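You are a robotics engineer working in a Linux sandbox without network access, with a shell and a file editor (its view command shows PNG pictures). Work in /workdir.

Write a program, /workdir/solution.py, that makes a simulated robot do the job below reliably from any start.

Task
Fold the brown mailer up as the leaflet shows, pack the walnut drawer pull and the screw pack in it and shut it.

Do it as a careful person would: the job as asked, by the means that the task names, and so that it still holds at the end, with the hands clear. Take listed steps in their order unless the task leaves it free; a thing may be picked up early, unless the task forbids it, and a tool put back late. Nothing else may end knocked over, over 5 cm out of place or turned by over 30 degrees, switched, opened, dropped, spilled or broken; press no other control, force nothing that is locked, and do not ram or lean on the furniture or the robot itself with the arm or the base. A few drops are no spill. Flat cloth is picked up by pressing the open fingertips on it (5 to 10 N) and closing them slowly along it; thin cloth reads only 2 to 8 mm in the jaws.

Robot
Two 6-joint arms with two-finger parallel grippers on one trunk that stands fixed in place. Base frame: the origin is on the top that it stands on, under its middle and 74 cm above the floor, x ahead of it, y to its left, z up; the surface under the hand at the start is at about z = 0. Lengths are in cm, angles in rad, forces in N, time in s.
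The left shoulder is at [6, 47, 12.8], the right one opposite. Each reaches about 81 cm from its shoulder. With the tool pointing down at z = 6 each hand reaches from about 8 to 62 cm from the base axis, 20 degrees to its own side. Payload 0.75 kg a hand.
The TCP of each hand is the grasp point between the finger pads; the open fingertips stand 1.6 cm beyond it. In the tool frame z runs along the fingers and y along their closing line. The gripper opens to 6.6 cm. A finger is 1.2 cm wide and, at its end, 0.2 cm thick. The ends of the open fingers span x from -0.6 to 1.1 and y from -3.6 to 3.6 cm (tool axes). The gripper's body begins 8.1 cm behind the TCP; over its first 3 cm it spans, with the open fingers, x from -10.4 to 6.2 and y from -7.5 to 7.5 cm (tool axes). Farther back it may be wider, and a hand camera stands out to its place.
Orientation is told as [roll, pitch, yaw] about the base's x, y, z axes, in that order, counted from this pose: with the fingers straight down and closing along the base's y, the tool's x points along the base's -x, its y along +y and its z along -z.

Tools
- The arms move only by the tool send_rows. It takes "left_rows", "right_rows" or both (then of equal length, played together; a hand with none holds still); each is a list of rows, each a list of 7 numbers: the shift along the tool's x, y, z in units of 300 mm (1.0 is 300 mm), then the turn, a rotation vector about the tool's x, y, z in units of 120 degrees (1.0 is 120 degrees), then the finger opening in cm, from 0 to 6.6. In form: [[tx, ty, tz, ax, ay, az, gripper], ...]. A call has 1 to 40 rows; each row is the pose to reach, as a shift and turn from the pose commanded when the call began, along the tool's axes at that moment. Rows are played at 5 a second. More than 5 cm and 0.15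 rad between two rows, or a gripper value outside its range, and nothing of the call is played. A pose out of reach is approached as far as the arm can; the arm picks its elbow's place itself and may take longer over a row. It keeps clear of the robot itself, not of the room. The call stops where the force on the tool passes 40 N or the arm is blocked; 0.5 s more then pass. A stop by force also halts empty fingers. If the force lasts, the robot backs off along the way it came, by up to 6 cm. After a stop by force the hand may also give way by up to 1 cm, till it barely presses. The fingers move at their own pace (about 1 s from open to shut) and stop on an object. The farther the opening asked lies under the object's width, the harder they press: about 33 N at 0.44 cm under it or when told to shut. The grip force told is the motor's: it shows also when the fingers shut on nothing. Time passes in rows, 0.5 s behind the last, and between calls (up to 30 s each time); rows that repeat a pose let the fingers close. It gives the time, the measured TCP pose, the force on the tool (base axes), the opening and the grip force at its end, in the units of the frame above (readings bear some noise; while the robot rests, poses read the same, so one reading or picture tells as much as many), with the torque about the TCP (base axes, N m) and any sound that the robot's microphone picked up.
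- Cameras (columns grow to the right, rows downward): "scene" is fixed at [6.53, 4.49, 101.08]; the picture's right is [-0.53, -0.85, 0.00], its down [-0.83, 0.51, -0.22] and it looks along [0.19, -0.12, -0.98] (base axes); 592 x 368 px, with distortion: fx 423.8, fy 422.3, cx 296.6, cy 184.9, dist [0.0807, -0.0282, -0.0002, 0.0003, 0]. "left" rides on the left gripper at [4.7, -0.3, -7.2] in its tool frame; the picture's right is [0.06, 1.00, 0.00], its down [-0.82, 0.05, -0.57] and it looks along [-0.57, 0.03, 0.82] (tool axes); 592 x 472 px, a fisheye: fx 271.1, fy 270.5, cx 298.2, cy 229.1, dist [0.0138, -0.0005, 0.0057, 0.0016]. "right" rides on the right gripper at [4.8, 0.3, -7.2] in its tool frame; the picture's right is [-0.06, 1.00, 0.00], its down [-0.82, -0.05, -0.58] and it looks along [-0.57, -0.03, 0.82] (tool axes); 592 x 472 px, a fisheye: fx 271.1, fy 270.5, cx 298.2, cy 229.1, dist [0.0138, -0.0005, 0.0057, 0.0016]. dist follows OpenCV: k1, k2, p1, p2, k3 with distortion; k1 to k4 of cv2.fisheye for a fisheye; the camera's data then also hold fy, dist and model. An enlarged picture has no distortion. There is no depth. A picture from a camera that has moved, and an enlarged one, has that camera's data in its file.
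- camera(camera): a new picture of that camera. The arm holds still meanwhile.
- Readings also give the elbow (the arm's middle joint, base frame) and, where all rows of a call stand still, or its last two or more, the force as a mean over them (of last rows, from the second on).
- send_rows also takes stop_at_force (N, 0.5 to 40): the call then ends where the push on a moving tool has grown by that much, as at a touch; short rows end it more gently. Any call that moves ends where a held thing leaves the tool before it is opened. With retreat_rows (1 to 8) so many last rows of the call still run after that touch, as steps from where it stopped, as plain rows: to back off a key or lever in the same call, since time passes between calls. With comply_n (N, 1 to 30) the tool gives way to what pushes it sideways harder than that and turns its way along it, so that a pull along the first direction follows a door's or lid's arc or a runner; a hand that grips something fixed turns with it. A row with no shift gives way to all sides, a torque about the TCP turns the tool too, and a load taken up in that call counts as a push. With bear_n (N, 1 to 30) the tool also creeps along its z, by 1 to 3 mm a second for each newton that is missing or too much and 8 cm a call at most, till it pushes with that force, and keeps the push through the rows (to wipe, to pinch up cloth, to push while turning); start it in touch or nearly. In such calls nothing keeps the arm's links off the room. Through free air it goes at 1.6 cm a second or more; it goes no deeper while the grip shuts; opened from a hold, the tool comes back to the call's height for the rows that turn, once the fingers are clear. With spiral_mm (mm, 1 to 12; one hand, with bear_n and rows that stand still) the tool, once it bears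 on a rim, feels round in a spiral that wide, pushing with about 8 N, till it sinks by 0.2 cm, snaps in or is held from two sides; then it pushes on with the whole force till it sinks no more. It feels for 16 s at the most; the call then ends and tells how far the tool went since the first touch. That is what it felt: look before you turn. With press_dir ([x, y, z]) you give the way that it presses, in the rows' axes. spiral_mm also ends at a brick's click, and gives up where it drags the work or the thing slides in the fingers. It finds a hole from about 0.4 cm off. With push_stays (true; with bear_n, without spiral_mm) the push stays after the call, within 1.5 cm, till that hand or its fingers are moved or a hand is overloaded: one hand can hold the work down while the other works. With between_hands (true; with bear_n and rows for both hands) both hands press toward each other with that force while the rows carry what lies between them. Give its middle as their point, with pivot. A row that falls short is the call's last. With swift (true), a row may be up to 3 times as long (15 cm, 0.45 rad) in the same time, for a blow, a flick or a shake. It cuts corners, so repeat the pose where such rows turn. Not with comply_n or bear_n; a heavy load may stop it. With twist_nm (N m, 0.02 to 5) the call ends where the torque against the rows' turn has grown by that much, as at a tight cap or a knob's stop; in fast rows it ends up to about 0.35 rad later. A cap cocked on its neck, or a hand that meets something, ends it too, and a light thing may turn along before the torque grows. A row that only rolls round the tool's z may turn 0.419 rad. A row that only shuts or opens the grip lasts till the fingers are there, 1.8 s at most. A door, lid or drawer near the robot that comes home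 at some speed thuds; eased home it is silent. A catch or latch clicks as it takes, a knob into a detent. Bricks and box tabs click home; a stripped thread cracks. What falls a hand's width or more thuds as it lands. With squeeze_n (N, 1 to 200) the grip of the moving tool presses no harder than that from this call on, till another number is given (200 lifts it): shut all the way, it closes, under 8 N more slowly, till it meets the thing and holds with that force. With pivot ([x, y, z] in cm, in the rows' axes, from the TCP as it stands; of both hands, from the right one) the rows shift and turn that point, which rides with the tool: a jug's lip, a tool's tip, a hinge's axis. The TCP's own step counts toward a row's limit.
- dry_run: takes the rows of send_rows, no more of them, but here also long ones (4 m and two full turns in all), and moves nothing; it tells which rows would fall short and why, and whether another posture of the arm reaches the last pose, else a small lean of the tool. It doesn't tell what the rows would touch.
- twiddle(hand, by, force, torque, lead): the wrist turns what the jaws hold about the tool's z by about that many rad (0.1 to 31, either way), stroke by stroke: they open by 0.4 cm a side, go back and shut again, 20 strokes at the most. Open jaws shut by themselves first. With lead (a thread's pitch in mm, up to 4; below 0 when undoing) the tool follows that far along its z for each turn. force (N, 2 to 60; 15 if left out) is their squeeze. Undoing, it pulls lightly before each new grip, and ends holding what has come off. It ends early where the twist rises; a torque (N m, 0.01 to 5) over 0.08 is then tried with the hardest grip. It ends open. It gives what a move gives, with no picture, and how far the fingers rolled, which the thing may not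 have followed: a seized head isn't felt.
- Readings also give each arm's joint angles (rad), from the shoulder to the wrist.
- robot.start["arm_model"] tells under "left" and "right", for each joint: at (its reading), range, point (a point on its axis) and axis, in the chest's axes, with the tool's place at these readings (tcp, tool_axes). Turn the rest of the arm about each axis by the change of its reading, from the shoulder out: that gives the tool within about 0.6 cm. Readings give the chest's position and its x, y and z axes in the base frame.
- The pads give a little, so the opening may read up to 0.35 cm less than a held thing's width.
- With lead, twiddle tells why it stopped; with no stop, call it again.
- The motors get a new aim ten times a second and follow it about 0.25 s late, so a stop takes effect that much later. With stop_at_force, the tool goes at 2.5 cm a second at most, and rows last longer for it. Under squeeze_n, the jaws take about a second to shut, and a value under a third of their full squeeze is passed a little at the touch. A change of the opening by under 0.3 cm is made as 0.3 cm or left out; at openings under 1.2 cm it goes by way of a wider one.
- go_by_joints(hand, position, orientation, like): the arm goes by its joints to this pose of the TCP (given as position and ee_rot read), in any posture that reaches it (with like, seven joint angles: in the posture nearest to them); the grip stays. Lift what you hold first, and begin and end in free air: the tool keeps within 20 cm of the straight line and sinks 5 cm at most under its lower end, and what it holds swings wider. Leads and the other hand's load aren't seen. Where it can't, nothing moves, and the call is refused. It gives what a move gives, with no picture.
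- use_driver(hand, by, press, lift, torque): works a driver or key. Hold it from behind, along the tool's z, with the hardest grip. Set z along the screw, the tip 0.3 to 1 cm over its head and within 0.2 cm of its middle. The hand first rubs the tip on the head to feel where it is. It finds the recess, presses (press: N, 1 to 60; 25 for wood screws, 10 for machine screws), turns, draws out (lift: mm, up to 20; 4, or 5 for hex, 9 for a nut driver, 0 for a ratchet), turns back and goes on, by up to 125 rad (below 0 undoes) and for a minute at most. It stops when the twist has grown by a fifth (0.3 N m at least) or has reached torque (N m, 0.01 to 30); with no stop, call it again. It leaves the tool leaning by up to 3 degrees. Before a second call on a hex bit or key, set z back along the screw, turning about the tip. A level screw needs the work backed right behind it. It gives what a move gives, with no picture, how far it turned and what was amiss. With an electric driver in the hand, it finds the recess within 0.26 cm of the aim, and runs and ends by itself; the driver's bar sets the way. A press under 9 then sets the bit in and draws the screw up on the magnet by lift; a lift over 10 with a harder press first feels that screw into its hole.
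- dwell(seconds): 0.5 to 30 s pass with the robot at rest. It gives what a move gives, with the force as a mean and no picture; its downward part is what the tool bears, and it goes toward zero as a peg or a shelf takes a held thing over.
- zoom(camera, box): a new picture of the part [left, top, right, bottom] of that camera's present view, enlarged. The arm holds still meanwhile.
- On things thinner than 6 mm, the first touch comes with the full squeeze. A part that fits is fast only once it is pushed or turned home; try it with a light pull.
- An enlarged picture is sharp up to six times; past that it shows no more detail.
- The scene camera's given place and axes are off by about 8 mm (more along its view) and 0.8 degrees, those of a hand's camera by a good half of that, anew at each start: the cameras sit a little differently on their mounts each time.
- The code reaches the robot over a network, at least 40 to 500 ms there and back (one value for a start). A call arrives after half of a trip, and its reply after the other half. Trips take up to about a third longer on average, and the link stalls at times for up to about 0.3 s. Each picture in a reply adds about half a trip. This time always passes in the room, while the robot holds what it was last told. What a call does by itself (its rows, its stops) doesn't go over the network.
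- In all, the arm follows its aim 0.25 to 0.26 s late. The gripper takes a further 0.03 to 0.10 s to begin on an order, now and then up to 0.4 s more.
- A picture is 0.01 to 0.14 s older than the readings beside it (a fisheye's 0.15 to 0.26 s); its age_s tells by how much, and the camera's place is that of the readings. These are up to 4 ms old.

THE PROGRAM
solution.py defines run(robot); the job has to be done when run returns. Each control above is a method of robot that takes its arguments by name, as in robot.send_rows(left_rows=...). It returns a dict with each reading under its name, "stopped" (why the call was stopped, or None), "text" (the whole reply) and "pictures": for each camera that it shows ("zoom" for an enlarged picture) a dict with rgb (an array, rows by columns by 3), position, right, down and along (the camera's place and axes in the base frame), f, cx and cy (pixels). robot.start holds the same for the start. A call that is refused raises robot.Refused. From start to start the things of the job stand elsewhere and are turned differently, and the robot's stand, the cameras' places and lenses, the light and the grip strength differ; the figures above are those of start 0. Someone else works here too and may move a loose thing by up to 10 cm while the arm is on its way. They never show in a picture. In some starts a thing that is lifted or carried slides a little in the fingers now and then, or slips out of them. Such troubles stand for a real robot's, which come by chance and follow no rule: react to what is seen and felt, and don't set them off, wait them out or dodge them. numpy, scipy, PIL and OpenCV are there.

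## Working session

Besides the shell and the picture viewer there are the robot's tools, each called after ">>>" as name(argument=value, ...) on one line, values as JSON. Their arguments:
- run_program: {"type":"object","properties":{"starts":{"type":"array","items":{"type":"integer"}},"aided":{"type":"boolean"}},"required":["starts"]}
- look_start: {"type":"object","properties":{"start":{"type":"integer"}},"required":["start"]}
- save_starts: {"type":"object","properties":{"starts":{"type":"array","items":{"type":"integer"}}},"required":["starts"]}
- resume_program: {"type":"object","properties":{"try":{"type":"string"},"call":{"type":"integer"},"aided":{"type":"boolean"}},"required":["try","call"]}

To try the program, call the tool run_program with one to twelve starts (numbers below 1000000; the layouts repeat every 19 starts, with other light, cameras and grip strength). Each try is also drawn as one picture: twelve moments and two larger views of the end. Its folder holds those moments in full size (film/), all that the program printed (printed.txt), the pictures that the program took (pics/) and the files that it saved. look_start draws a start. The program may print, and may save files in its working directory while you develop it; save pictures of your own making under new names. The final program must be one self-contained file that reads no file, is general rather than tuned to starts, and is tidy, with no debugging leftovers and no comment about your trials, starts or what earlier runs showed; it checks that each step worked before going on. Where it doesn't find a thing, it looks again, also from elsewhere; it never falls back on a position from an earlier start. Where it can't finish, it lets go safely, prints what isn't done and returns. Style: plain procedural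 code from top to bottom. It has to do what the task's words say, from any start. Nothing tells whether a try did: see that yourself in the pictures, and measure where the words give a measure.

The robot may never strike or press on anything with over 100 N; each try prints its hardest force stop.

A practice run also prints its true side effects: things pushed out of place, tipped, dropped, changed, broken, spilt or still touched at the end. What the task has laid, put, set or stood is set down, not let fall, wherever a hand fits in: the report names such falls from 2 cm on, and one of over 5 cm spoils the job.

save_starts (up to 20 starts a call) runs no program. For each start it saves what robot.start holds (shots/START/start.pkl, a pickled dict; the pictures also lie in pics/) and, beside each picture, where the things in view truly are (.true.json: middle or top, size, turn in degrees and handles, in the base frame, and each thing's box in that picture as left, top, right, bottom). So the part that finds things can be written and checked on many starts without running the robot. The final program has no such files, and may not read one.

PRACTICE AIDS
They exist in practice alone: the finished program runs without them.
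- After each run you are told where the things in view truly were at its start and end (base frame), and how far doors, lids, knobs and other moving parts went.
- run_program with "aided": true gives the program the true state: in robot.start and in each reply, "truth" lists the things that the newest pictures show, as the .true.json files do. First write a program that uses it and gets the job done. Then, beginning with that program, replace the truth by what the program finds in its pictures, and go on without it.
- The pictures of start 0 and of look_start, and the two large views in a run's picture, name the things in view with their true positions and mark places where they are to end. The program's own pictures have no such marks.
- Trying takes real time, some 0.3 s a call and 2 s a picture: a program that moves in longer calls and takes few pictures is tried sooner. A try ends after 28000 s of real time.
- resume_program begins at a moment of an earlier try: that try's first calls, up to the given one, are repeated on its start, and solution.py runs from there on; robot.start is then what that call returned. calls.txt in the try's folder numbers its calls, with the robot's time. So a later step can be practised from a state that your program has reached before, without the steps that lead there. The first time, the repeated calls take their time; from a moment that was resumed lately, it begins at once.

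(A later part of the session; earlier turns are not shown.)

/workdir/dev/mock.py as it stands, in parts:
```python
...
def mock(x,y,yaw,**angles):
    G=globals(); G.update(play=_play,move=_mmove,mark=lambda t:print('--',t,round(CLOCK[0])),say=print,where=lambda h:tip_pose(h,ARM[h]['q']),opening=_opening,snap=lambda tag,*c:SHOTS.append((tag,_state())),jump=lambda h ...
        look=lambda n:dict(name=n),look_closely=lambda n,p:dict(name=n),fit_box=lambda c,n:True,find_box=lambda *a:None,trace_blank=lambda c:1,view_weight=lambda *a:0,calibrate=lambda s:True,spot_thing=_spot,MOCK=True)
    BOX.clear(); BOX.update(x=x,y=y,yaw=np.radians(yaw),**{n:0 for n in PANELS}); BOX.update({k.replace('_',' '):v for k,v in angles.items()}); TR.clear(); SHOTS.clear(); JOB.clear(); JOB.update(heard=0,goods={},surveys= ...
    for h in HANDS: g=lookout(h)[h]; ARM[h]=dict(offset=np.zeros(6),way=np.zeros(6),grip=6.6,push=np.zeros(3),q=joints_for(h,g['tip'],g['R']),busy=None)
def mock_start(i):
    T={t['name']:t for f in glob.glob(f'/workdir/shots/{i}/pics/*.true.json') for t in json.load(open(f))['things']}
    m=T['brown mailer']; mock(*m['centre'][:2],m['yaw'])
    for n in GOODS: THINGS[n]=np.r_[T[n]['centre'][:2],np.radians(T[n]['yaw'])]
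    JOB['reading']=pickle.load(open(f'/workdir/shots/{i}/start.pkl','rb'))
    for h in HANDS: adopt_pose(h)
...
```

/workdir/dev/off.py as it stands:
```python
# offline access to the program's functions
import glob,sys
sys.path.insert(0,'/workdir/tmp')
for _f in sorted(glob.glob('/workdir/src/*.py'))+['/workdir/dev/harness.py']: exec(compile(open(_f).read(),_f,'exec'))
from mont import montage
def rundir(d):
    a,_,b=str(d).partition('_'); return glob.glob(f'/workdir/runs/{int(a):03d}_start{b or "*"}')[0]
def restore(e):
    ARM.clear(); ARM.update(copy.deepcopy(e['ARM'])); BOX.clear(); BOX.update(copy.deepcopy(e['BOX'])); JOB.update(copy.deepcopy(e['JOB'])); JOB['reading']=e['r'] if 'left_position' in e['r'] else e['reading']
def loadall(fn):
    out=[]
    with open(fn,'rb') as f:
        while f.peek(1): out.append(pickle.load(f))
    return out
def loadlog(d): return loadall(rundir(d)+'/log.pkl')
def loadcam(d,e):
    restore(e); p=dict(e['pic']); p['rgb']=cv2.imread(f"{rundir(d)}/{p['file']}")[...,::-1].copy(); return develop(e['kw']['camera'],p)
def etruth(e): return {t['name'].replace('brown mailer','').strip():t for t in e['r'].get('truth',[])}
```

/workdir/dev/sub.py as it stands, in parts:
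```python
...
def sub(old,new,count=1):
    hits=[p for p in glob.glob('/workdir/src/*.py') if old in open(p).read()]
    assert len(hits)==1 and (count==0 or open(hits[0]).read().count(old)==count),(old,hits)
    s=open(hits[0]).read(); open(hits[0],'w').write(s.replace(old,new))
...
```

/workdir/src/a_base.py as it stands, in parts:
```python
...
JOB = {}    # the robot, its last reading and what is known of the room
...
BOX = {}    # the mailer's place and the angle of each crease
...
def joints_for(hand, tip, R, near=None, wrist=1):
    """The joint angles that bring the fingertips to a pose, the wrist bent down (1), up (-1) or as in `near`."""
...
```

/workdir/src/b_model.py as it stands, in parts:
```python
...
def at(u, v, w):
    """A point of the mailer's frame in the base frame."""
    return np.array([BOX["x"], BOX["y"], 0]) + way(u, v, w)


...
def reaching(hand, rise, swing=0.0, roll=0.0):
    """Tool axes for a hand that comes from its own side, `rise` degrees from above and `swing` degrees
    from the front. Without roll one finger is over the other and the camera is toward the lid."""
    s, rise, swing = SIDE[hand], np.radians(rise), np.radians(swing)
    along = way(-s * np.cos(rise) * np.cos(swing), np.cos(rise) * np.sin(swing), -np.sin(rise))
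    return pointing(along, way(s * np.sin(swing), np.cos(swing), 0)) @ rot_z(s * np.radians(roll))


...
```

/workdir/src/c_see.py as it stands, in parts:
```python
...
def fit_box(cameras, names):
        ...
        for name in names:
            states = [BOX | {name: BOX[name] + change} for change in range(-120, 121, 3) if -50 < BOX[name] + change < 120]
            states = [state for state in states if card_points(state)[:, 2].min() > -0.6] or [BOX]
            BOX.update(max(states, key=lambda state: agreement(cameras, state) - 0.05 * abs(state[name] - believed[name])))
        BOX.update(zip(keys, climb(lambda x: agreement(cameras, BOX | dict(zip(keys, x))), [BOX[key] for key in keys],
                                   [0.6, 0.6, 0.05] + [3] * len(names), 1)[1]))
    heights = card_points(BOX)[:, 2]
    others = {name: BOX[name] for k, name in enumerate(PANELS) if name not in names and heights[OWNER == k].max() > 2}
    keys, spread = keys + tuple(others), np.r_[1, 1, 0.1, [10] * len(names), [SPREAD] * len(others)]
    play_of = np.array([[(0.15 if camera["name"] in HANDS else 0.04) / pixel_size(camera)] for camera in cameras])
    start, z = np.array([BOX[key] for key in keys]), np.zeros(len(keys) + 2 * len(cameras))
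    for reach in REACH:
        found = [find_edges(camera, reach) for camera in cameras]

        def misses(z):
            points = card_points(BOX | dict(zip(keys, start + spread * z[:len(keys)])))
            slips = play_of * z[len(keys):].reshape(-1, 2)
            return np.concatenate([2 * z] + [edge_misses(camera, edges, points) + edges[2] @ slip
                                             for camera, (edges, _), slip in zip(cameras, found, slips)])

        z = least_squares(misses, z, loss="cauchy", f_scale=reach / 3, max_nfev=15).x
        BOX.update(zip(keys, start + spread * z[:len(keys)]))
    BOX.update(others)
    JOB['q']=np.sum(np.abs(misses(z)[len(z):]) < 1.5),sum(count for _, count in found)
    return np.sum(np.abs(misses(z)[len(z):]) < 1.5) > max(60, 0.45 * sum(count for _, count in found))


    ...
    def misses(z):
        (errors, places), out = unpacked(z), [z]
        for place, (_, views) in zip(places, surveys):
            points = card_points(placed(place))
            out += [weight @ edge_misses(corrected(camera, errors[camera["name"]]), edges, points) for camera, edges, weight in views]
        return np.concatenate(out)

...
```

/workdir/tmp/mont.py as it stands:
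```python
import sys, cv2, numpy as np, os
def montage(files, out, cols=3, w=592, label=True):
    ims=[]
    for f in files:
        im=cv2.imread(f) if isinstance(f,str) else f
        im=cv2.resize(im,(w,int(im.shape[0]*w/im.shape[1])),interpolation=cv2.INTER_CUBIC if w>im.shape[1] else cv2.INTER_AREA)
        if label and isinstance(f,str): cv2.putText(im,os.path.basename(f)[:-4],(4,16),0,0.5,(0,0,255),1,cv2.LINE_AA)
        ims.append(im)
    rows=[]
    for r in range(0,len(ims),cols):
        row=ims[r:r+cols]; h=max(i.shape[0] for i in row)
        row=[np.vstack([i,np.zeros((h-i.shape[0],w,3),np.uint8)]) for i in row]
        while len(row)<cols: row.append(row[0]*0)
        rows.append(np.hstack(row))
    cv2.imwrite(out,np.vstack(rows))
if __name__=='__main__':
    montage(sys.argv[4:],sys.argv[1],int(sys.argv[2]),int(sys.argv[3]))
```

```bash
cd /workdir && cat dev/harness.py 2>/dev/null || ls dev; cat dev/sub.py; ls runs | tail -30
```

```text
# ---------------- development harness
import pickle, json, time, sys, os, copy, traceback
np.set_printoptions(precision=2,suppress=True,linewidth=200)
MOCK=False; ASSIST=False; SHOWN={}; KNOWN={}
def box_axes(): return rot_z(BOX['yaw'])
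def short(n): return ''.join(w[0] for w in n.split())
def say(*a,both=True):
    for fn in('trace.txt','notes.txt')[:1+both]:
        with open(fn,'a') as f: print(*a,file=f)
class Spy:
    def __init__(s,robot,n=0): s.robot=robot; s.start=robot.start; s.Refused=robot.Refused; s.n=n; s.log=[]; s.tag=''; s.note(robot.start)
    def note(s,r):
        for t in r.get('truth') or []: KNOWN[t['name'].replace('brown mailer','').strip()]=dict(t,n=s.n)
    def __getattr__(s,name):
        def f(**kw):
            r=getattr(s.robot,name)(**kw); s.n+=1; s.note(r)
            if name in('send_rows','go_by_joints'): s.moved=s.n
            ex=[l for l in r['text'].split('\n') if not l.startswith(('left_','right_','chest','clock','left joints','right joints','taken','stops so far')) and 'of its own' not in l]
            if ex: say('  !',s.n,' / '.join(ex).replace('; the commanded pose is now the measured one',''),both='left the tool' not in r['text'] or any(a['busy'] in GOODS for a in ARM.values()))
            e=dict(n=s.n,name=name,kw={k:v for k,v in kw.items() if 'rows' not in k},r={k:v for k,v in r.items() if k not in('pictures','text')},ARM=copy.deepcopy(ARM),BOX=dict(BOX),JOB={k:copy.deepcopy(v) for k,v in JOB.items() if k not in('robot','cameras','surveys','reading')},reading={k:v for k,v in JOB['reading'].items() if k not in('pictures','text','truth','arm_model')},tag=s.tag)
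            for k,p in (r.get('pictures') or {}).items():
                os.makedirs('p',exist_ok=True); p['file']=fn=f"p/{s.n:03d}_{kw['camera']}.png"; cv2.imwrite(fn,p['rgb'][...,::-1]); e['pic']={a:b for a,b in p.items() if a!='rgb'}
            with open('log.pkl','ab') as fh: pickle.dump(e,fh)
            return r
        return f
def fresh(): return {n:t for n,t in KNOWN.items() if t['n']>=JOB['robot'].__dict__.get('moved',0)}
def local(p): return box_axes().T@(p-at(0,0,0))
def stamp(): return f"[{JOB['robot'].n} {JOB['reading']['clock']:.0f}s]"
def status(tag='',both=False):
    T=fresh(); m=T.get('')
    s=' '.join(f"{short(n)}={t['now']:.0f}" for n,t in sorted(T.items()) if 'now' in t and abs(t['now']-SHOWN.get(n,0))>1.5 and not SHOWN.update({n:t['now']}))
    say(stamp(),tag+':',s,(f"| {m['centre'][0]},{m['centre'][1]},{m['yaw']:.0f}"+(f" t{m['tilt']}" if m['tilt'] else '') if m else ''),'|',*[f"{h[0]}{np.round(10*box_axes().T@(where(h)[0]-aim(h))).astype(int)}"+(f"g{opening(h):.2f}" if abs(opening(h)-ARM[h]['grip'])>0.15 else '') for h in HANDS],both=both)
def mark(tag):
    n=JOB['robot'].n; SHOWN.clear(); status('MARK '+tag,True)
    slim=lambda c:{k:(v[:1,:1].repeat(1,0) if False else v) for k,v in c.items() if k not in('light','warm','tint','card','hue')}
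    j={k:v for k,v in JOB.items() if k not in('robot',)}; j['cameras']={k:slim(c) for k,c in j['cameras'].items()}
    j['surveys']=[(p,[({k:v for k,v in slim(c).items() if k!='rgb'},e,w) for c,e,w in vs]) for p,vs in j['surveys']]
    pickle.dump((n,ARM,BOX,j,KNOWN),open(f'state_{n}.pkl','wb'))
def true_box(T):
    st={n:T[n]['now'] for n in PANELS if n in T}; m=T.get('')
    if m: st.update(x=m['centre'][0],y=m['centre'][1],yaw=np.radians(m['yaw']))
    return st
def caller(k=2):
    f=sys._getframe(k)
    while f.f_code.co_name in('let_off','insist','_inspect'): f=f.f_back
    return f.f_code.co_name
def instrument():
    G=globals(); move0,inspect0,fit0,survey0,spot0,trace0=move,inspect,fit_box,survey,spot_thing,trace_blank
    def _move(*a,**k):
        r=move0(*a,**k); status(caller()); return r
    def _fit(cameras,names):
        before=dict(BOX); t=time.process_time(); r=fit0(cameras,names)
        with open('fits.pkl','ab') as fh: pickle.dump(dict(n=JOB['robot'].n,before=before,after=dict(BOX),names=names,ok=r,files=[c['file'] for c in cameras],fresh=true_box(fresh()),known=true_box(KNOWN),shift=JOB.get('shift')),fh)
        if not r: say(stamp(),'FIT FAILED',names)
        return r
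    def _inspect(*names):
        inspect0(*names); T=true_box(fresh()); K=true_box(KNOWN); out=[]; flag=False
        if 'x' in T:
            d=box_place()-[T[k] for k in PLACE]-JOB.get('shift',0); d[2]=np.degrees(wrap(d[2])); out.append(f"d{np.round(d*[10,10,1]).astype(int)}")
            if np.hypot(*d[:2])>0.35 or abs(d[2])>2:
                flag=True; out.append('BAD')
                if ASSIST: BOX.update(placed(np.array([T[k] for k in PLACE])+JOB.get('shift',0)))
        for n in names:
            out.append(f"{short(n)}={BOX[n]:.0f}"+(f"/{K[n]:.0f}{'' if n in T else '?'}" if n in K else ''))
            if n in T and abs(BOX[n]-T[n])>(25 if 'top' in n or 'inner' in n else 3 if 'wall' in n or abs(T[n])<20 else 6):
                out.append('BAD')
                if ASSIST: BOX[n]=T[n]
        say(stamp(),'see',caller(),*out,*([] if K else [np.round(box_place()*[1,1,57.3],1)]),both=bool(names) or flag)
    def _survey():
        survey0(); T=true_box(KNOWN)
        if 'x' in T: JOB['shift']=(box_place()-[T[k] for k in PLACE])*[1,1,0]
        say(stamp(),'survey',np.round(box_place()*[1,1,57.3],1),'shift',JOB.get('shift'),'views',len(JOB['surveys'][-1][1]))
        say(*[np.round(1000*ARM[h]['offset']) for h in HANDS],both=False)
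    def _spot(camera,name):
        p=spot0(camera,name); t=KNOWN.get(name)
        say(stamp(),'spot',name[-4:],camera['name'],None if p is None else np.round(p*[1,1,57.3],1),*([t['centre'],t['yaw'],t['tilt']] if t else []),both=p is None or (t is not None and np.linalg.norm(p[:2]-t['centre'][:2])>1.2)); return p
    G.update(move=_move,inspect=_inspect,fit_box=_fit,survey=_survey,spot_thing=_spot)
def steps(first=0,last=99):
    for k,(words,step,*args) in list(enumerate(STEPS))[JOB.get('done',first):last]:
        step(*args); JOB['done']=k+1; mark(f'{k+1} {words[-14:]}')
def start_dev(robot,body,resume=None):
    spy=Spy(robot); instrument()
    try:
        if resume:
            n,a,b,j,k=pickle.load(open(resume,'rb')); spy.n=n; ARM.update(a); BOX.update(b); JOB.update(j); JOB['robot']=spy; KNOWN.update(k)
        else: begin(spy)
        body()
    except Exception:
        say(stamp() if JOB else '',' < '.join(f.name for f in traceback.extract_tb(sys.exc_info()[2])[:2:-1]),repr(sys.exc_info()[1])); say(traceback.format_exc(),both=False); mark('fail')
import re,glob
def sub(old,new,count=1):
    hits=[p for p in glob.glob('/workdir/src/*.py') if old in open(p).read()]
    assert len(hits)==1 and (count==0 or open(hits[0]).read().count(old)==count),(old,hits)
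    s=open(hits[0]).read(); open(hits[0],'w').write(s.replace(old,new))
def redef(text):
    """replace top-level functions by name; unknown ones go after the one before"""
    last=None
    for body in re.split(r'\n\n\n(?=def )',text.strip('\n')):
        name=re.match(r'def (\w+)',body)[1]
        for p in glob.glob('/workdir/src/*.py'):
            s=open(p).read(); m=re.search(r'^def %s\(.*?(?=\n\n\n|\n*\Z)'%name,s,re.S|re.M)
            if m: open(p,'w').write(s[:m.start()]+body+s[m.end():]); break
        else: sub(last,last+'\n\n\n'+body)
        last=body
034_start7
035_start7
036_start7
037_start7
038_start7
039_start7
040_start7
041_start7
042_start7
043_start7
044_start7
045_start3
045_start7
046_start20
046_start24
046_start27
046_start30
046_start32
046_start36
047_start7
048_start20
048_start21
048_start24
048_start25
048_start27
048_start28
048_start32
048_start33
048_start34
048_start36
```

```bash
cd /workdir && cat dev/fits.py tmp/f.py tmp/m.py; cat dev/mock.py | head -80; ./see 48 25 | tail -40
```

```text
exec(open('/workdir/dev/off.py').read())
_L={}
def fit_inputs(d,f):
    if d not in _L: _L.clear(); _L[d]={e['pic']['file']:e for e in loadlog(d) if 'pic' in e}
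    cams=[loadcam(d,_L[d][fn]) for fn in f['files']]; BOX.update(f['before']); return cams
def fits(d): return loadall(rundir(d)+'/fits.pkl')
def overlay(cams,reach=4,w=520):
    ims=[]
    for c in cams:
        im=c['rgb'][...,::-1].copy(); s=2; im=cv2.resize(im,None,fx=s,fy=s)
        nums,px,ac,ln,outer=expected_edges(c,BOX); e,cnt=find_edges(c,reach); m=edge_misses(c,e,card_points(BOX)); ok=set(e[0][np.abs(m)<1.5])
        for n,p,o in zip(nums,px,outer): cv2.circle(im,tuple(int(round(s*x+.5)) for x in p),3 if o else 2,(0,255,0) if n in ok else (255,0,0) if n in e[0] else (0,0,255),-1)
        ims.append(cv2.resize(im,(w,int(w*im.shape[0]/im.shape[1])),interpolation=cv2.INTER_AREA))
    h=max(i.shape[0] for i in ims); return np.hstack([np.pad(i,((0,h-i.shape[0]),(0,0),(0,0))) for i in ims])
def stack(rows,fn='/workdir/tmp/a.png'):
    W=max(r.shape[1] for r in rows); cv2.imwrite(fn,np.vstack([np.pad(r,((0,0),(0,W-r.shape[1]),(0,0))) for r in rows]))
_loadcam=loadcam
def loadcam(d,e):
    c=_loadcam(d,e); k=pixel_size(c)/float(os.environ.get('P',0.085))
    if k>=1: return c
    p=dict(e['pic']); p['rgb']=cv2.resize(c['rgb'],None,fx=k,fy=k,interpolation=cv2.INTER_AREA); p['f']*=k; p['cx']=(p['cx']+.5)*k-.5; p['cy']=(p['cy']+.5)*k-.5
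    if 'fy' in p: p['fy']*=k
    return develop(e['kw']['camera'],p)
exec(open('/workdir/dev/fits.py').read())
cv2.setNumThreads(1)
SPREAD=float(os.environ.get('S',2)); REACH=eval(os.environ.get('R','(6,4,4)'))
for a in sys.argv[1:]:
    d,first,last=a.split(':'); prev=None; E=[]; Q=[]; TT=0
    for f in fits(d):
        if not int(first)<=f['n']<=int(last): continue
        cams=fit_inputs(d,f)
        for k in PANELS:
            if not prev and k not in f['names']: BOX[k]=f['known'].get(k,BOX[k])
            if prev and f['before'][k]==prev[0][k]: BOX[k]=prev[1][k]
        if prev: BOX.update({k:prev[1][k] for k in PLACE})
        t=time.time(); ok=fit_box(cams,f['names']); TT+=time.time()-t; T=f['fresh']; q=JOB['q'][0]/JOB['q'][1]
        if f['ok']: prev=(f['after'],dict(BOX))
        e=lambda B:(np.array([B[k] for k in PLACE])-[T[k] for k in PLACE]-f['shift'])*[10,10,57.3] if 'x' in T else np.zeros(3)
        bad=[f"{short(n)}={BOX[n]:.0f}/{T[n]:.0f}" for n in f['names'] if n in T and abs(BOX[n]-T[n])>4]
        E.append(np.r_[e(f['after']),e(BOX)]); Q.append(q)
        if bad or q<0.55 or np.hypot(*e(BOX)[:2])>2.7: print(' ',f['n'],[short(n) for n in f['names']],E[-1].round(),f"{q:.2f}",*bad)
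    print(d,'mean',np.mean(E,0).round(1),'sd',np.std(E,0).round(1),'q',np.min(Q).round(2),np.mean(Q).round(2),f'{TT/len(Q):.1f}s',len(Q))
exec(open('/workdir/dev/mock.py').read())
mock_start(int(sys.argv[1])); steps(0,int(sys.argv[2]) if len(sys.argv)>2 else 99)
# kinematic stand-in for the robot: joint margins, clearances, drawings
exec(open('/workdir/dev/off.py').read())
from scipy.spatial import ConvexHull, cKDTree
def _box(x0,x1,y0,y1,z0,z1): return np.array([[x,y,z] for x in(x0,x1) for y in(y0,y1) for z in(z0,z1)],float)
def hand_parts(g):
    P=[]
    for f in(-1,1):
        P.append(np.array([[x,f*(g/2+y),z] for z,xs,ys in((1.6,(-.25,.75),(0,.22)),(-3,(-2.1,2.0),(.55,2.2)),(-5,(-3,2.5),(.8,2.5)),(-7.2,(-2,1.7),(.8,2.5))) for x in xs for y in ys]))
    return P+[_box(-2,1.7,-7.5,7.5,-10,-7.2),_box(1.7,6.2,-1.3,1.3,-9.5,-6.8),_box(-11,-3,-2.4,2.4,-14,-9.5),_box(-2.7,2.7,-3,3,-23,-10)]
def arm_parts(h,q,g):
    tcp,R,pts,ax=links(h,q); out=[p@R.T+tcp for p in hand_parts(g)]
    for a,b,y in((pts[2],pts[3],ax[4]),(pts[1],pts[2],ax[1])):
        x=unit(b-a); out.append(_box(-2,np.linalg.norm(b-a)+2,-3,3,-2.5,2.5)@np.array([x,y,np.cross(x,y)])+a)
    return out
def dense(p,step=0.8):
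    H=ConvexHull(p); E={tuple(sorted((t[i],t[(i+1)%3]))) for t in H.simplices for i in range(3)}
    return np.concatenate([np.linspace(p[a],p[b],int(np.linalg.norm(p[a]-p[b])/step)+2) for a,b in E])
def panel_poly(n,st):
    R,t=panel_frame(n,st); return np.c_[np.array(PANELS[n][3],float),np.zeros(len(PANELS[n][3]))]@R.T+t
_pp={}
def panel_pts(n,st):
    if n not in _pp:
        o=np.array(PANELS[n][3],np.float32); g=np.array([(u,v) for u in np.arange(o[:,0].min(),o[:,0].max(),.4) for v in np.arange(o[:,1].min(),o[:,1].max(),.4) if cv2.pointPolygonTest(o,(float(u),float(v)),False)>=0]+[p for a,b in zip(o,np.roll(o,1,0)) for p in np.linspace(a,b,int(np.linalg.norm(a-b)/.3)+2)])
        _pp[n]=np.c_[g,np.zeros(len(g))]
    R,t=panel_frame(n,st); return _pp[n]@R.T+t
PARTN=['fin-','fin+','rail','eye','d405','wrist','fore','upper']
def card_hits(h,q,g,st,margin=0.0):
    out=[]; P={n:panel_pts(n,st) for n in PANELS}
    for pn,p in zip(PARTN,arm_parts(h,q,g)):
        E=ConvexHull(p).equations
        for n in PANELS:
            d=(P[n]@E[:,:3].T+E[:,3]).max(1).min()-0.15
            if d<margin: out.append(f"{h[0]}.{pn}/{''.join(w[0] for w in n.split())}{d:.1f}")
    return out
def clear(st):
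    o={}; D={}
    for h in HANDS:
        q,g=st[h]; P=arm_parts(h,q,g); D[h]=np.concatenate([dense(p,1.2) for p in P[:7]])
        o[h[0]+'q5']=abs(q[4]); o[h[0]+'lim']=min((q-JOINT_LOW).min(),(JOINT_HIGH-q).min())
        o[h[0]+'tab']=min(p[:,2].min() for p in P[2:]); o[h[0]+'pole']=np.hypot(D[h][:,0],D[h][:,1]).min()-2.2
        o[h[0]+'leaf']=(44+0.6*np.minimum(D[h][:,2],26)-D[h][:,0]+np.maximum(D[h][:,2]-27,0)*3).min()
    o['hands']=cKDTree(D['left']).query(D['right'])[0].min(); return o
def draw(st,eye,size=(400,300),f=2600,mid=None):
    mid=at(0,0,6) if mid is None else mid; z=-unit(way(*eye)); x=unit(np.cross(z,UP+1e-3*way(0,1,0)))
    cam=dict(position=mid-300*z,axes=np.array([x,np.cross(z,x),z]),f=f,cx=size[0]/2,cy=size[1]/2)
    im=np.full((size[1],size[0],3),235,np.uint8); zb=np.full(im.shape[:2],1e9); X,Y=np.meshgrid(np.arange(size[0]),np.arange(size[1])); ray=rays(cam,np.stack([X,Y],-1))
    def face(p,n,col,edge=False):
        m=np.zeros(zb.shape,np.uint8); px=np.round(project(cam,p)*8).astype(np.int32); cv2.fillPoly(m,[px],1,shift=3)
        if edge: cv2.polylines(m,[px],True,2,shift=3)
        i=np.nonzero(m); dd=np.linalg.norm(p-cam['position'],axis=1); d=np.clip(((p[0]-cam['position'])@n)/(ray[i]@n+1e-9),dd.min()-.5,dd.max()); k=d<zb[i]; i=(i[0][k],i[1][k])
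        zb[i]=d[k]; im[i]=np.array(col)*(0.55+0.45*abs(n@unit([.3,.5,.8])))*np.where(m[i]==2,.4,1)[:,None]
    for n in PANELS: face(panel_poly(n,st['box']),panel_frame(n,st['box'])[0][:,2],(110,170,220),True)
    parts=[(p,(200,120,90) if h=='left' else (110,160,110)) for h in HANDS for p in arm_parts(h,*st[h])]+[(_box(-2,2,-2,2,0,12),(90,90,90))]
    for p,c in parts:
        H=ConvexHull(p)
        for t,e in zip(H.simplices,H.equations):
            if e[:3]@z<0.05: face(p[t],e[:3],c)
    return im
TR=[]; SHOTS=[]
def _state(): return dict({h:(ARM[h]['q'].copy(),ARM[h]['grip']) for h in HANDS},box=dict(BOX))
def _play(tracks,**k):
    for k in range(len(next(iter(tracks.values())))):
        for h,t in tracks.items(): ARM[h].update(q=t[k][0],grip=t[k][1],push=t[k][2])
        TR.append(_state())
    return True
CLOCK=[0]; QUIET=[True]
def _status(tag=''):
    C=[clear(s) for s in TR[::3]+[_state()]]; m={k:min(c[k] for c in C) for k in C[0]}
    lim=dict(q5=-1,lim=.05,tab=.8,pole=2.8,leaf=2,ands=2.5); CLOCK[0]+=len(TR)/5+1
    bad=[f'{k}={v:.2f}' for k,v in m.items() if v<lim[k[1:]]]+[x for h in HANDS for x in card_hits(h,*_state()[h],BOX,0.3) if 'fin' not in x]
    if bad or not QUIET[0]: print(f"{tag}: {len(TR)/5:.1f}s",*[np.round(ARM[h]['q'][3:],1) for h in HANDS],*bad)
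    TR.clear()
_move0=move
def _mmove(*a,**k):
    r=_move0(*a,**k); _status(caller()); return r
THINGS={}
def _opening(h):
    g=ARM[h]['grip']; return 2.2 if g==0 else g
def _spot(c,n): return JOB['goods'].get(n,THINGS[n])
def mock(x,y,yaw,**angles):
[105 211s] see fold_front_wall d[0 1 0] fw=42/42 rfe=3/2
[125 267s] see fold_front_wall d[0 0 0] fw=87/88 rfe=-12/-12
[125 267s] MARK 4 the front wall: fw=88 lfe=-14 rfe=-12 | 18.6,0.0,-91 | l[-2  0  0] r[-1 -1  0]
[137 294s] see raise_back_wall d[-1  1  0] rlw=10/9
[145 329s] see fold_back_wall d[0 0 0] bw=45/44 rlw=12/12?
[161 381s] see fold_back_wall d[0 1 0] bw=88/88 rbe=-13/-13 rlw=12/12
[161 381s] MARK 5  the back wall: bw=88 fw=88 lbe=-13 lfe=-14 rbe=-13 rlw=12 | 18.6,0.9,-91 | l[0 0 0] r[0 1 0]
[163 381s] see fold_ears d[0 1 0] rfe=-12/-12? rbe=-13/-13
[172 416s] see fold_ears d[0 1 0] rfe=93/94 fw=83/84
[181 444s] see fold_ears d[0 1 0] rbe=93/93? bw=84/83
[188 457s] see fold_ears d[0 1 0] lfe=-13/-13? lbe=-13/-13
[197 488s] see fold_ears d[-1  1 -1] lfe=89/89 fw=80/80
[206 516s] see fold_ears d[-1  0 -1] lbe=92/92 bw=84/83
[206 516s] MARK 6 ld in the ears: bw=83 fw=80 lbe=92 rbe=93 rfe=94 rlw=12 | 18.7,0.9,-91 | l[-2  1  0] r[ 1 -1  0]
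[211 526s] see raise_side d[-1  1 -1] fw=80/80?
[223 570s] see fold_side d[ 1  0 -1] row=50/49
  ! 236 heard: click
[240 609s] see fold_side d[-1  2  0] row=88/90 rwt=84/79? riw=92/100
[240 609s] MARK 7 ight side wall: bw=88 fw=88 lbe=92 lfe=89 rfe=89 riw=100 row=90 | 17.9,1.2,-91 | l[-2  2 -1] r[ 0  1 -3]
[245 620s] see raise_side d[-1  1  0] fw=88/88?
[257 668s] see fold_side d[-1  1 -1] low=49/48
  ! 269 heard: click
[273 704s] see fold_side d[0 0 0] low=89/90 lwt=89/81? liw=89/98
[273 704s] MARK 8 left side wall: bw=89 fw=90 lfe=89 liw=98 low=90 rbe=89 rfe=89 riw=100 rlw=11 row=90 rwt=79 | 17.8,1.3,-92 | l[ 1 -1  0] r[ 0  3 -1]
[278 713s] see fold_wings_and_flap d[-1 -1  0] bw=91/89? l=-2/-1 tf=-0/0
[287 745s] see fold_wings_and_flap d[2 0 0] tf=52/56? l=-19/-19
[289 745s] see fold_wings_and_flap d[ 0 -1  0] l=-19/-19 llw=-0/1?
[295 774s] see fold_wings_and_flap d[ 1 -1  0] llw=53/54? l=-21/-21
[301 802s] see fold_wings_and_flap d[-1 -1 -1] llw=104/103? l=-22/-21
[308 816s] see fold_wings_and_flap d[-2  1 -1] l=-25/-21 rlw=10/11?
[314 842s] see fold_wings_and_flap d[-2  2 -1] rlw=52/52? l=-26/-21
[320 869s] see fold_wings_and_flap d[-2  2  0] rlw=103/103? l=-25/-21
[320 869s] MARK 9 wings and flap: bw=89 fw=90 lbe=89 lfe=89 liw=98 llw=103 low=90 lwt=81 l=-21 rfe=89 riw=100 row=90 | 17.9,1.5,-92 | l[-2  0 -1] r[ 0 -2 -4]
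[336 906s] MARK 10 the screw pack: lbe=89 lfe=89 liw=98 llw=103 low=90 lwt=81 l=-21 rbe=89 rlw=103 row=90 rwt=79 tf=53 | 17.9,1.5,-92 | l[-2  0 -6] r[-4 -2 -1]
[350 937s] MARK 11 he drawer pull: lbe=89 lfe=89 liw=98 llw=103 low=90 lwt=81 l=-21 rbe=89 rlw=103 row=90 rwt=79 tf=53 | 17.9,1.5,-92 | l[-2  0 -5] r[-1  3  0]
[353 937s] see shut_lid d[0 1 0] l=-21/-21 tf=50/53
[356 950s] see pin d[4 2 0] BAD
[368 993s] see shut_lid d[ 0  1 -1] l=80/78 tf=96/98?
[382 1037s] see shut_lid d[ 0  0 -1] l=90/92? tf=90/88?
[382 1037s] MARK 12 shut the lid: lbe=90 lfe=89 liw=98 llw=103 low=90 lwt=81 rbe=90 rfe=89 riw=100 rlw=103 row=90 rwt=79 | 15.9,0.9,-96 | l[-2  0  2] r[-1 -2  0]
```

```bash
cd /workdir && W=200 ./tr 48 28 367 400; W=200 ./tr 48 25 340 400
```

```text
[367] spot pull scene [16.3 1.5 -90.9] [16.6, 1.8, 1.6] 89.0 0
[367] MARK 11 he drawer pull: lbe=89 lfe=89 liw=97 llw=103 low=90 lwt=82 l=-21 rbe=89 rlw=103 row=90 rwt=92 tf=49 | 17.9,1.5,-91 | l[2 1 -6] r[-2 -1 0]
[370] see shut_lid d[-1 -1 0] l=-21/-21 tf=46/49
[371] pin: bw=89 fw=90 riw=88 | 17.9,1.5,-91 t1 | l[-2 0 -3] r[-2 -1 -1]
[373] see pin d[-1 0 0]
 ! 374 stopped in row 37 (right hand): the held thing left the tool
[375] lead_lid: l=72 rfe=89 tf=89 | 17.9,1.5,-91 | l[-3 -1 -3] r[-3 -8 1]
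[376] lead_lid: l=86 tf=46 | 18.0,1.5,-91 | l[-3 -1 -3] r[-2 4 4]
[379] lead_lid: l=53 tf=52 | 17.9,1.5,-91 | l[-4 -1 -4] r[1 4 -2]
[380] unpin: | 17.9,1.5,-91 | l[-2 -1 -1] r[1 4 -1]
[385] see shut_lid d[0 0 1] l=52/53 tf=54/52
[386] pin: | 17.9,1.5,-91 | l[-2 -1 -4] r[-2 2 1]
[388] see pin d[-1 0 1]
[389] lead_lid: l=85 tf=61 | 18.1,1.6,-90 | l[-3 -1 -4] r[-2 -5 0]
[390] lead_lid: tf=46 | 18.1,1.6,-90 | l[-3 -2 -4] r[-2 3 5]
[393] lead_lid: l=53 tf=52 | 18.0,1.6,-90 | l[-4 -2 -4] r[-1 5 -1]
[394] unpin: | 18.0,1.6,-90 | l[0 -2 -1] r[-1 5 0]
[399] see shut_lid d[0 -1 0] l=52/53 tf=53/52
[400] pin: | 18.0,1.6,-90 | l[-4 -2 -4] r[-1 2 2]
[340] take: | 17.9,1.5,-92 | l[-2 0 -5] r[0 -1 -3]g2.10
[341] stow: rfe=89 riw=100 | 17.9,1.5,-92 | l[-2 0 -5] r[1 -1 -3]g2.10
[343] see stow d[0 2 0]
[344] put: | 17.9,1.5,-92 | l[-2 0 -5] r[2 0 -2]g2.10
[345] put: | 17.9,1.5,-92 | l[-2 0 -5] r[-1 0 -1]
[349] see lies_in_tray d[-1 1 0]
[350] spot pull scene [16.6 1.8 -94.3] [16.6, 1.6, 1.6] 87.0 0
[350] MARK 11 he drawer pull: lbe=89 lfe=89 liw=98 llw=103 low=90 lwt=81 l=-21 rbe=89 rlw=103 row=90 rwt=79 tf=53 | 17.9,1.5,-92 | l[-2 0 -5] r[-1 3 0]
[353] see shut_lid d[0 1 0] l=-21/-21 tf=50/53
[354] pin: bw=89 fw=90 rfe=89 riw=100 | 17.9,1.5,-92 | l[-15 -9 -18] r[0 3 -1]
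[356] see pin d[4 2 0] BAD
[358] lead_lid: l=72 tf=109 | 18.5,1.1,-95 | l[-17 -10 -21] r[-2 0 0]
[359] lead_lid: l=76 tf=98 | 16.6,1.4,-95 | l[-17 -10 -21] r[-5 8 13]g6.42
[362] lead_lid: l=78 | 15.9,1.0,-96 | l[-18 -10 -22] r[1 1 -2]
[363] unpin: | 15.9,1.0,-96 | l[1 -1 0] r[0 1 -1]
[368] see shut_lid d[0 1 -1] l=80/78 tf=96/98?
[369] pin: | 15.9,1.0,-96 | l[-15 -9 -18] r[0 -1 1]
[371] see pin d[0 2 -1]
[372] lead_lid: | 15.9,1.0,-96 | l[-16 -10 -19] r[1 -2 1]
[373] lead_lid: l=91 tf=89 | 15.9,1.0,-96 | l[-16 -10 -19] r[-1 1 1]
[376] lead_lid: | 15.9,0.9,-96 | l[-17 -11 -21] r[0 0 -2]
[377] unpin: | 15.9,0.9,-96 | l[-2 0 1] r[0 0 0]
[382] see shut_lid d[0 0 -1] l=90/92? tf=90/88?
[382] MARK 12 shut the lid: lbe=90 lfe=89 liw=98 llw=103 low=90 lwt=81 rbe=90 rfe=89 riw=100 rlw=103 row=90 rwt=79 | 15.9,0.9,-96 | l[-2 0 2] r[-1 -2 0]
```

```bash
cd /workdir && ls runs/048_start25 runs/048_start25/film; ls runs/048_start25/p | tail -22; python3 - <<'E'
import cv2,numpy as np
d='runs/048_start25/p/'
import glob
fs=[glob.glob(d+f'{n}_*')[0] for n in (355,356,366,367,368,380)]
ims=[cv2.imread(f) for f in fs]
ims=[cv2.resize(i,(500,400)) for i in ims]
cv2.imwrite('tmp/a.png',np.vstack([np.hstack(ims[:3]),np.hstack(ims[3:])]))
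E
```

```text
runs/048_start25:
calls.txt
film
film.png
fits.pkl
log.pkl
notes.txt
p
pics
printed.txt
solution.py
state_125.pkl
state_161.pkl
state_206.pkl
state_23.pkl
state_240.pkl
state_273.pkl
state_320.pkl
state_336.pkl
state_350.pkl
state_382.pkl
state_44.pkl
state_74.pkl
trace.txt

runs/048_start25/film:
00_0s.png
01_35s.png
02_75s.png
03_112s.png
04_167s.png
05_237s.png
06_306s.png
07_436s.png
08_617s.png
09_768s.png
10_903s.png
11_1039s.png
335_right.png
336_scene.png
338_right.png
342_scene.png
343_left.png
347_scene.png
348_left.png
349_right.png
350_scene.png
351_scene.png
352_left.png
353_right.png
355_scene.png
356_right.png
366_scene.png
367_left.png
368_right.png
370_scene.png
371_right.png
380_scene.png
381_left.png
382_right.png
```

View /workdir/tmp/a.png

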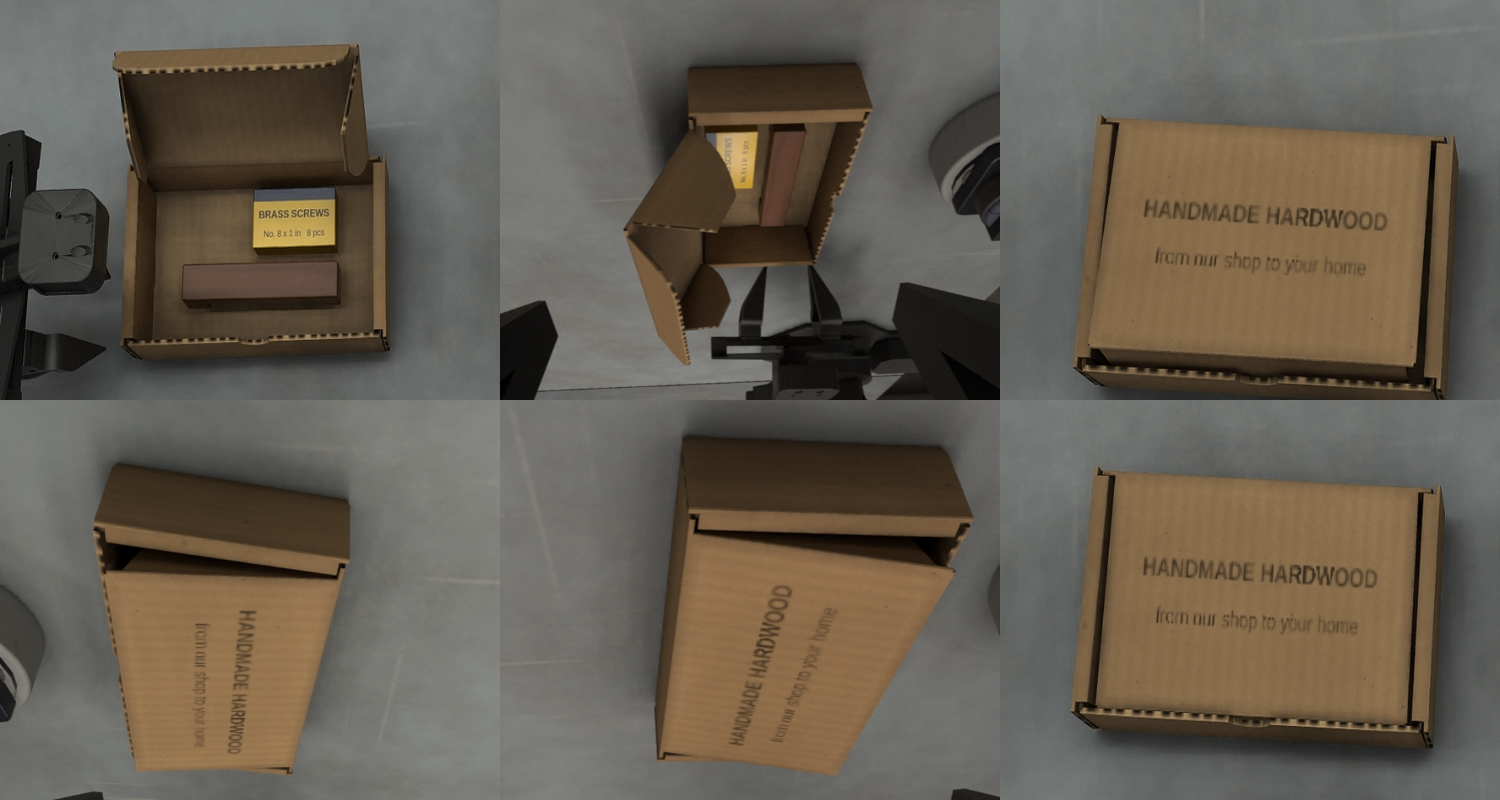

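```bash
cd /workdir && for s in 25 33 32; do echo == $s; grep -n "roll_over\|click" runs/048_start$s/trace.txt | sed 's/^[0-9]*://; s/ [0-9]*s\]/]/; s/  */ /g; s/\[ /[/g; s/| l\[[^]]*\]//' | head -16 | cut -c1-150; done
```

```text
== 25
[224] roll_over: row=86 | 18.0,1.1,-90  r[1 -1 -1]
[225] roll_over: riw=11 row=91 rwt=13 | 18.0,1.1,-90  r[0 0 0]
[226] roll_over: rfe=96 riw=12 rwt=37 | 18.0,1.1,-90  r[-1 0 1]
[227] roll_over: rwt=60 | 18.0,1.1,-90  r[-3 1 2]
[228] roll_over: rfe=94 riw=10 row=89 rwt=85 | 18.0,1.1,-90  r[-2 1 3]
[229] roll_over: rbe=96 rfe=96 riw=31 row=91 rwt=88 | 18.0,1.1,-90  r[-1 1 3]
[230] roll_over: riw=51 | 18.0,1.1,-90  r[-1 2 2]
[232] roll_over: rbe=90 rfe=91 riw=70 row=89 rwt=91 | 18.0,1.1,-90  r[0 2 0]g1.55
[233] roll_over: rfe=89 riw=93 rwt=76 | 18.0,1.1,-90  r[-3 2 2]g1.50
[234] roll_over: rbe=92 rfe=94 riw=98 row=91 rwt=72 | 18.0,1.1,-90  r[-2 1 1]g1.40
[235] roll_over: rbe=89 rfe=90 riw=126 rwt=35 | 18.0,1.1,-90  r[-4 1 2]g1.63
 ! 236 heard: click
[236] roll_over: riw=100 rwt=80 | 17.9,1.1,-91  r[1 0 -1]g1.20
[237] roll_over: | 17.9,1.1,-91  r[1 1 -1]
[258] roll_over: low=85 | 17.8,1.3,-92  r[1 3 0]
[259] roll_over: liw=10 low=90 lwt=12 | 17.8,1.3,-92  r[1 3 0]
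== 33
[234] roll_over: row=86 rwt=3 | 17.2,1.0,-92  r[1 1 -1]
[235] roll_over: riw=10 row=90 rwt=12 | 17.2,1.0,-92  r[1 1 1]
[236] roll_over: riw=12 rwt=33 | 17.2,1.0,-92  r[-1 1 3]
[237] roll_over: row=87 rwt=61 | 17.2,1.0,-92  r[-2 1 3]
[238] roll_over: rbe=94 riw=15 rwt=80 | 17.2,1.0,-92  r[-2 0 3]
[239] roll_over: rbe=99 rfe=93 riw=45 row=91 rwt=72 | 17.2,1.0,-92  r[-2 0 5]
[241] roll_over: rbe=94 rfe=90 riw=73 | 17.2,1.0,-92  r[-1 0 2]
[242] roll_over: rbe=89 riw=90 row=89 rwt=69 | 17.2,1.0,-92  r[-1 0 0]
[243] roll_over: riw=112 rwt=56 | 17.2,1.0,-92  r[-4 1 1]g1.50
[244] roll_over: riw=117 row=90 rwt=63 | 17.1,1.0,-92  r[-1 -1 0]g0.95
[245] roll_over: riw=125 rwt=37 | 17.1,0.9,-92  r[-3 0 0]g1.70
[246] roll_over: bw=80 riw=116 rwt=64 | 17.0,0.8,-92  r[3 -2 -2]g1.19
[247] roll_over: riw=125 rwt=37 | 17.0,0.8,-92  r[-3 0 -1]g1.70
[248] roll_over: riw=115 rwt=65 | 17.0,0.8,-92  r[2 -1 -1]g1.19
[249] roll_over: rbe=86 riw=72 row=52 rwt=40 | 17.0,0.8,-92  r[1 -1 -1]
[257] roll_over: bw=91 rbe=140 row=78 rwt=43 | 17.0,0.8,-92  r[-2 0 3]g3.81
== 32
[270] roll_over: row=86 | 17.7,1.3,-89  r[1 0 -2]
[271] roll_over: riw=11 row=90 rwt=13 | 17.7,1.3,-89  r[1 0 0]
[272] roll_over: rwt=37 | 17.7,1.3,-89  r[-1 1 2]
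[273] roll_over: row=87 rwt=64 | 17.7,1.3,-89  r[-3 1 3]
[274] roll_over: rbe=93 riw=17 row=89 rwt=78 | 17.7,1.3,-89  r[-2 1 2]
[275] roll_over: rbe=98 rfe=97 riw=39 row=91 | 17.7,1.3,-89  r[-2 1 4]
[276] roll_over: rbe=96 rfe=100 riw=63 | 17.7,1.3,-89  r[-1 1 5]
[278] roll_over: rbe=92 rfe=91 riw=87 rwt=75 | 17.7,1.3,-89  r[0 1 1]
[279] roll_over: rbe=89 rfe=89 riw=114 rwt=53 | 17.7,1.3,-89  r[-2 1 2]g1.49
[280] roll_over: riw=110 rwt=70 | 17.7,1.3,-89  r[1 0 0]g0.99
[281] roll_over: riw=125 rwt=37 | 17.7,1.3,-89  r[-2 2 1]g1.68
[282] roll_over: riw=110 rwt=70 | 17.6,1.2,-89  r[2 0 -1]g1.22
[283] roll_over: riw=125 rwt=37 | 17.6,1.2,-89  r[-2 1 0]g1.70
[284] roll_over: riw=110 rwt=70 | 17.6,1.2,-89  r[2 0 -2]g1.22
[285] roll_over: rbe=87 riw=72 row=52 rwt=42 | 17.6,1.2,-89  r[1 0 -3]
[289] roll_over: rbe=141 row=76 rwt=44 | 17.6,1.2,-89  r[-2 1 3]
```

```bash
cd /workdir && cp -r src bak/src_0515 && python3 - <<'E'
import sys; sys.path.insert(0,'dev')
from sub import *
sub("[SPREAD] * len(others)","[2] * len(others)")
sub("for reach in REACH:","for reach in (6, 4, 4):")
sub("    JOB['q']=np.sum(np.abs(misses(z)[len(z):]) < 1.5),sum(count for _, count in found)\n","")
sub("max(60, 0.45 * sum","max(60, 0.38 * sum")
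E
sed -n 80,140p dev/mock.py; cat dev/off.py; python3 - <<'E'
exec(open('/workdir/dev/mock.py').read())
L=loadlog('48_25')
for e in L[-3:]: print({k:(v if k not in('position','right','down','along') else '') for k,v in e['pic'].items()}, cv2.imread(rundir('48_25')+'/'+e['pic']['file']).shape, e['kw'], list(e['r'])[:8])
mock_start(25); BOX.update(x=18,y=1.3,yaw=-np.pi/2)
for rise in (22,26,30,35,40,45,50,55):
    print(rise,[joints_for('left',at(-9.4,-2.2,4.6),reaching('left',rise,sw),wrist=1)[3:].round(2) for sw in (-15,0,15)])
E
```

```text
def mock(x,y,yaw,**angles):
    G=globals(); G.update(play=_play,move=_mmove,mark=lambda t:print('--',t,round(CLOCK[0])),say=print,where=lambda h:tip_pose(h,ARM[h]['q']),opening=_opening,snap=lambda tag,*c:SHOTS.append((tag,_state())),jump=lambda h,q:ARM[h].update(q=q),
        look=lambda n:dict(name=n),look_closely=lambda n,p:dict(name=n),fit_box=lambda c,n:True,find_box=lambda *a:None,trace_blank=lambda c:1,view_weight=lambda *a:0,calibrate=lambda s:True,spot_thing=_spot,MOCK=True)
    BOX.clear(); BOX.update(x=x,y=y,yaw=np.radians(yaw),**{n:0 for n in PANELS}); BOX.update({k.replace('_',' '):v for k,v in angles.items()}); TR.clear(); SHOTS.clear(); JOB.clear(); JOB.update(heard=0,goods={},surveys=[]); JOB['reading']={'left_ft_force':[0,0,0],'right_ft_force':[0,0,0]}; CLOCK[0]=0
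    for h in HANDS: g=lookout(h)[h]; ARM[h]=dict(offset=np.zeros(6),way=np.zeros(6),grip=6.6,push=np.zeros(3),q=joints_for(h,g['tip'],g['R']),busy=None)
def mock_start(i):
    T={t['name']:t for f in glob.glob(f'/workdir/shots/{i}/pics/*.true.json') for t in json.load(open(f))['things']}
    m=T['brown mailer']; mock(*m['centre'][:2],m['yaw'])
    for n in GOODS: THINGS[n]=np.r_[T[n]['centre'][:2],np.radians(T[n]['yaw'])]
    JOB['reading']=pickle.load(open(f'/workdir/shots/{i}/start.pkl','rb'))
    for h in HANDS: adopt_pose(h)
def sheet(eyes=((0.3,-1,0.7),),cols=4,pick=None,**k):
    ims=[]
    for tag,st in SHOTS if pick is None else [SHOTS[i] for i in pick]:
        for e in eyes: ims.append(cv2.putText(draw(st,e,**k),tag,(3,14),0,.5,(0,0,200)))
    while len(ims)%cols: ims.append(ims[0]*0)
    cv2.imwrite('/workdir/tmp/a.png',np.vstack([np.hstack(ims[i:i+cols]) for i in range(0,len(ims),cols)]))
# offline access to the program's functions
import glob,sys
sys.path.insert(0,'/workdir/tmp')
for _f in sorted(glob.glob('/workdir/src/*.py'))+['/workdir/dev/harness.py']: exec(compile(open(_f).read(),_f,'exec'))
from mont import montage
def rundir(d):
    a,_,b=str(d).partition('_'); return glob.glob(f'/workdir/runs/{int(a):03d}_start{b or "*"}')[0]
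def restore(e):
    ARM.clear(); ARM.update(copy.deepcopy(e['ARM'])); BOX.clear(); BOX.update(copy.deepcopy(e['BOX'])); JOB.update(copy.deepcopy(e['JOB'])); JOB['reading']=e['r'] if 'left_position' in e['r'] else e['reading']
def loadall(fn):
    out=[]
    with open(fn,'rb') as f:
        while f.peek(1): out.append(pickle.load(f))
    return out
def loadlog(d): return loadall(rundir(d)+'/log.pkl')
def loadcam(d,e):
    restore(e); p=dict(e['pic']); p['rgb']=cv2.imread(f"{rundir(d)}/{p['file']}")[...,::-1].copy(); return develop(e['kw']['camera'],p)
def etruth(e): return {t['name'].replace('brown mailer','').strip():t for t in e['r'].get('truth',[])}
{'position': '', 'right': '', 'down': '', 'along': '', 'f': 2139.6, 'cx': 653.6, 'cy': -27.0, 'age_s': 0.135, 'file': 'p/380_scene.png'} (373, 592, 3) {'camera': 'scene', 'box': [177, 190, 281, 260]} ['stopped', '5.32 times; it has an f, cx and cy of its own', 'truth']
{'position': '', 'right': '', 'down': '', 'along': '', 'f': 765.4, 'cx': 431.3, 'cy': 732.4, 'age_s': 0.163, 'file': 'p/381_left.png'} (592, 592, 3) {'camera': 'left', 'box': [202, 28, 321, 180]} ['stopped', '2.82 times; it has an f, cx and cy of its own', 'truth']
{'position': '', 'right': '', 'down': '', 'along': '', 'f': 828.3, 'cx': 130.7, 'cy': 721.9, 'age_s': 0.227, 'file': 'p/382_right.png'} (592, 592, 3) {'camera': 'right', 'box': [278, 42, 403, 187]} ['stopped', '3.06 times; it has an f, cx and cy of its own', 'truth']Traceback (most recent call last):
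  File "<stdin>", line 4, in <module>
  File "<string>", line 87, in mock_start
KeyError: 'brown mailer'
```

```bash
cd /workdir && python3 - <<'E'
exec(open('/workdir/dev/mock.py').read())
mock_start(6); BOX.update(x=18,y=1.3,yaw=-np.pi/2)
for rise in (22,26,30,35,40,45,50,55):
    print(rise,[joints_for('left',at(-9.4,-2.2,4.6),reaching('left',rise,sw),wrist=1)[3:].round(2) for sw in (-15,0,15)])
E
```

```text
22 [array([-2.01,  1.01, -1.91]), array([-2.53,  0.95, -1.74]), array([ 3.13,  0.93, -1.57])]
26 [array([-1.95,  0.91, -2.  ]), array([-2.49,  0.81, -1.81]), array([ 3.13,  0.77, -1.57])]
30 [array([-1.88,  0.82, -2.11]), array([-2.43,  0.68, -1.9 ]), array([ 3.13,  0.62, -1.56])]
35 [array([-1.77,  0.71, -2.26]), array([-2.31,  0.53, -2.05]), array([ 3.12,  0.44, -1.56])]
40 [array([-1.61,  0.62, -2.45]), array([-2.1 ,  0.4 , -2.27]), array([ 3.12,  0.27, -1.55])]
45 [array([-1.4 ,  0.55, -2.69]), array([-1.75,  0.3 , -2.65]), array([ 3.09,  0.11, -1.52])]
50 [array([-1.16,  0.52, -2.96]), array([-1.24,  0.27,  3.11]), array([0.11, 0.05, 1.46])]
55 [array([-0.9 ,  0.52,  3.05]), array([-0.77,  0.31,  2.63]), array([0.02, 0.19, 1.54])]
```

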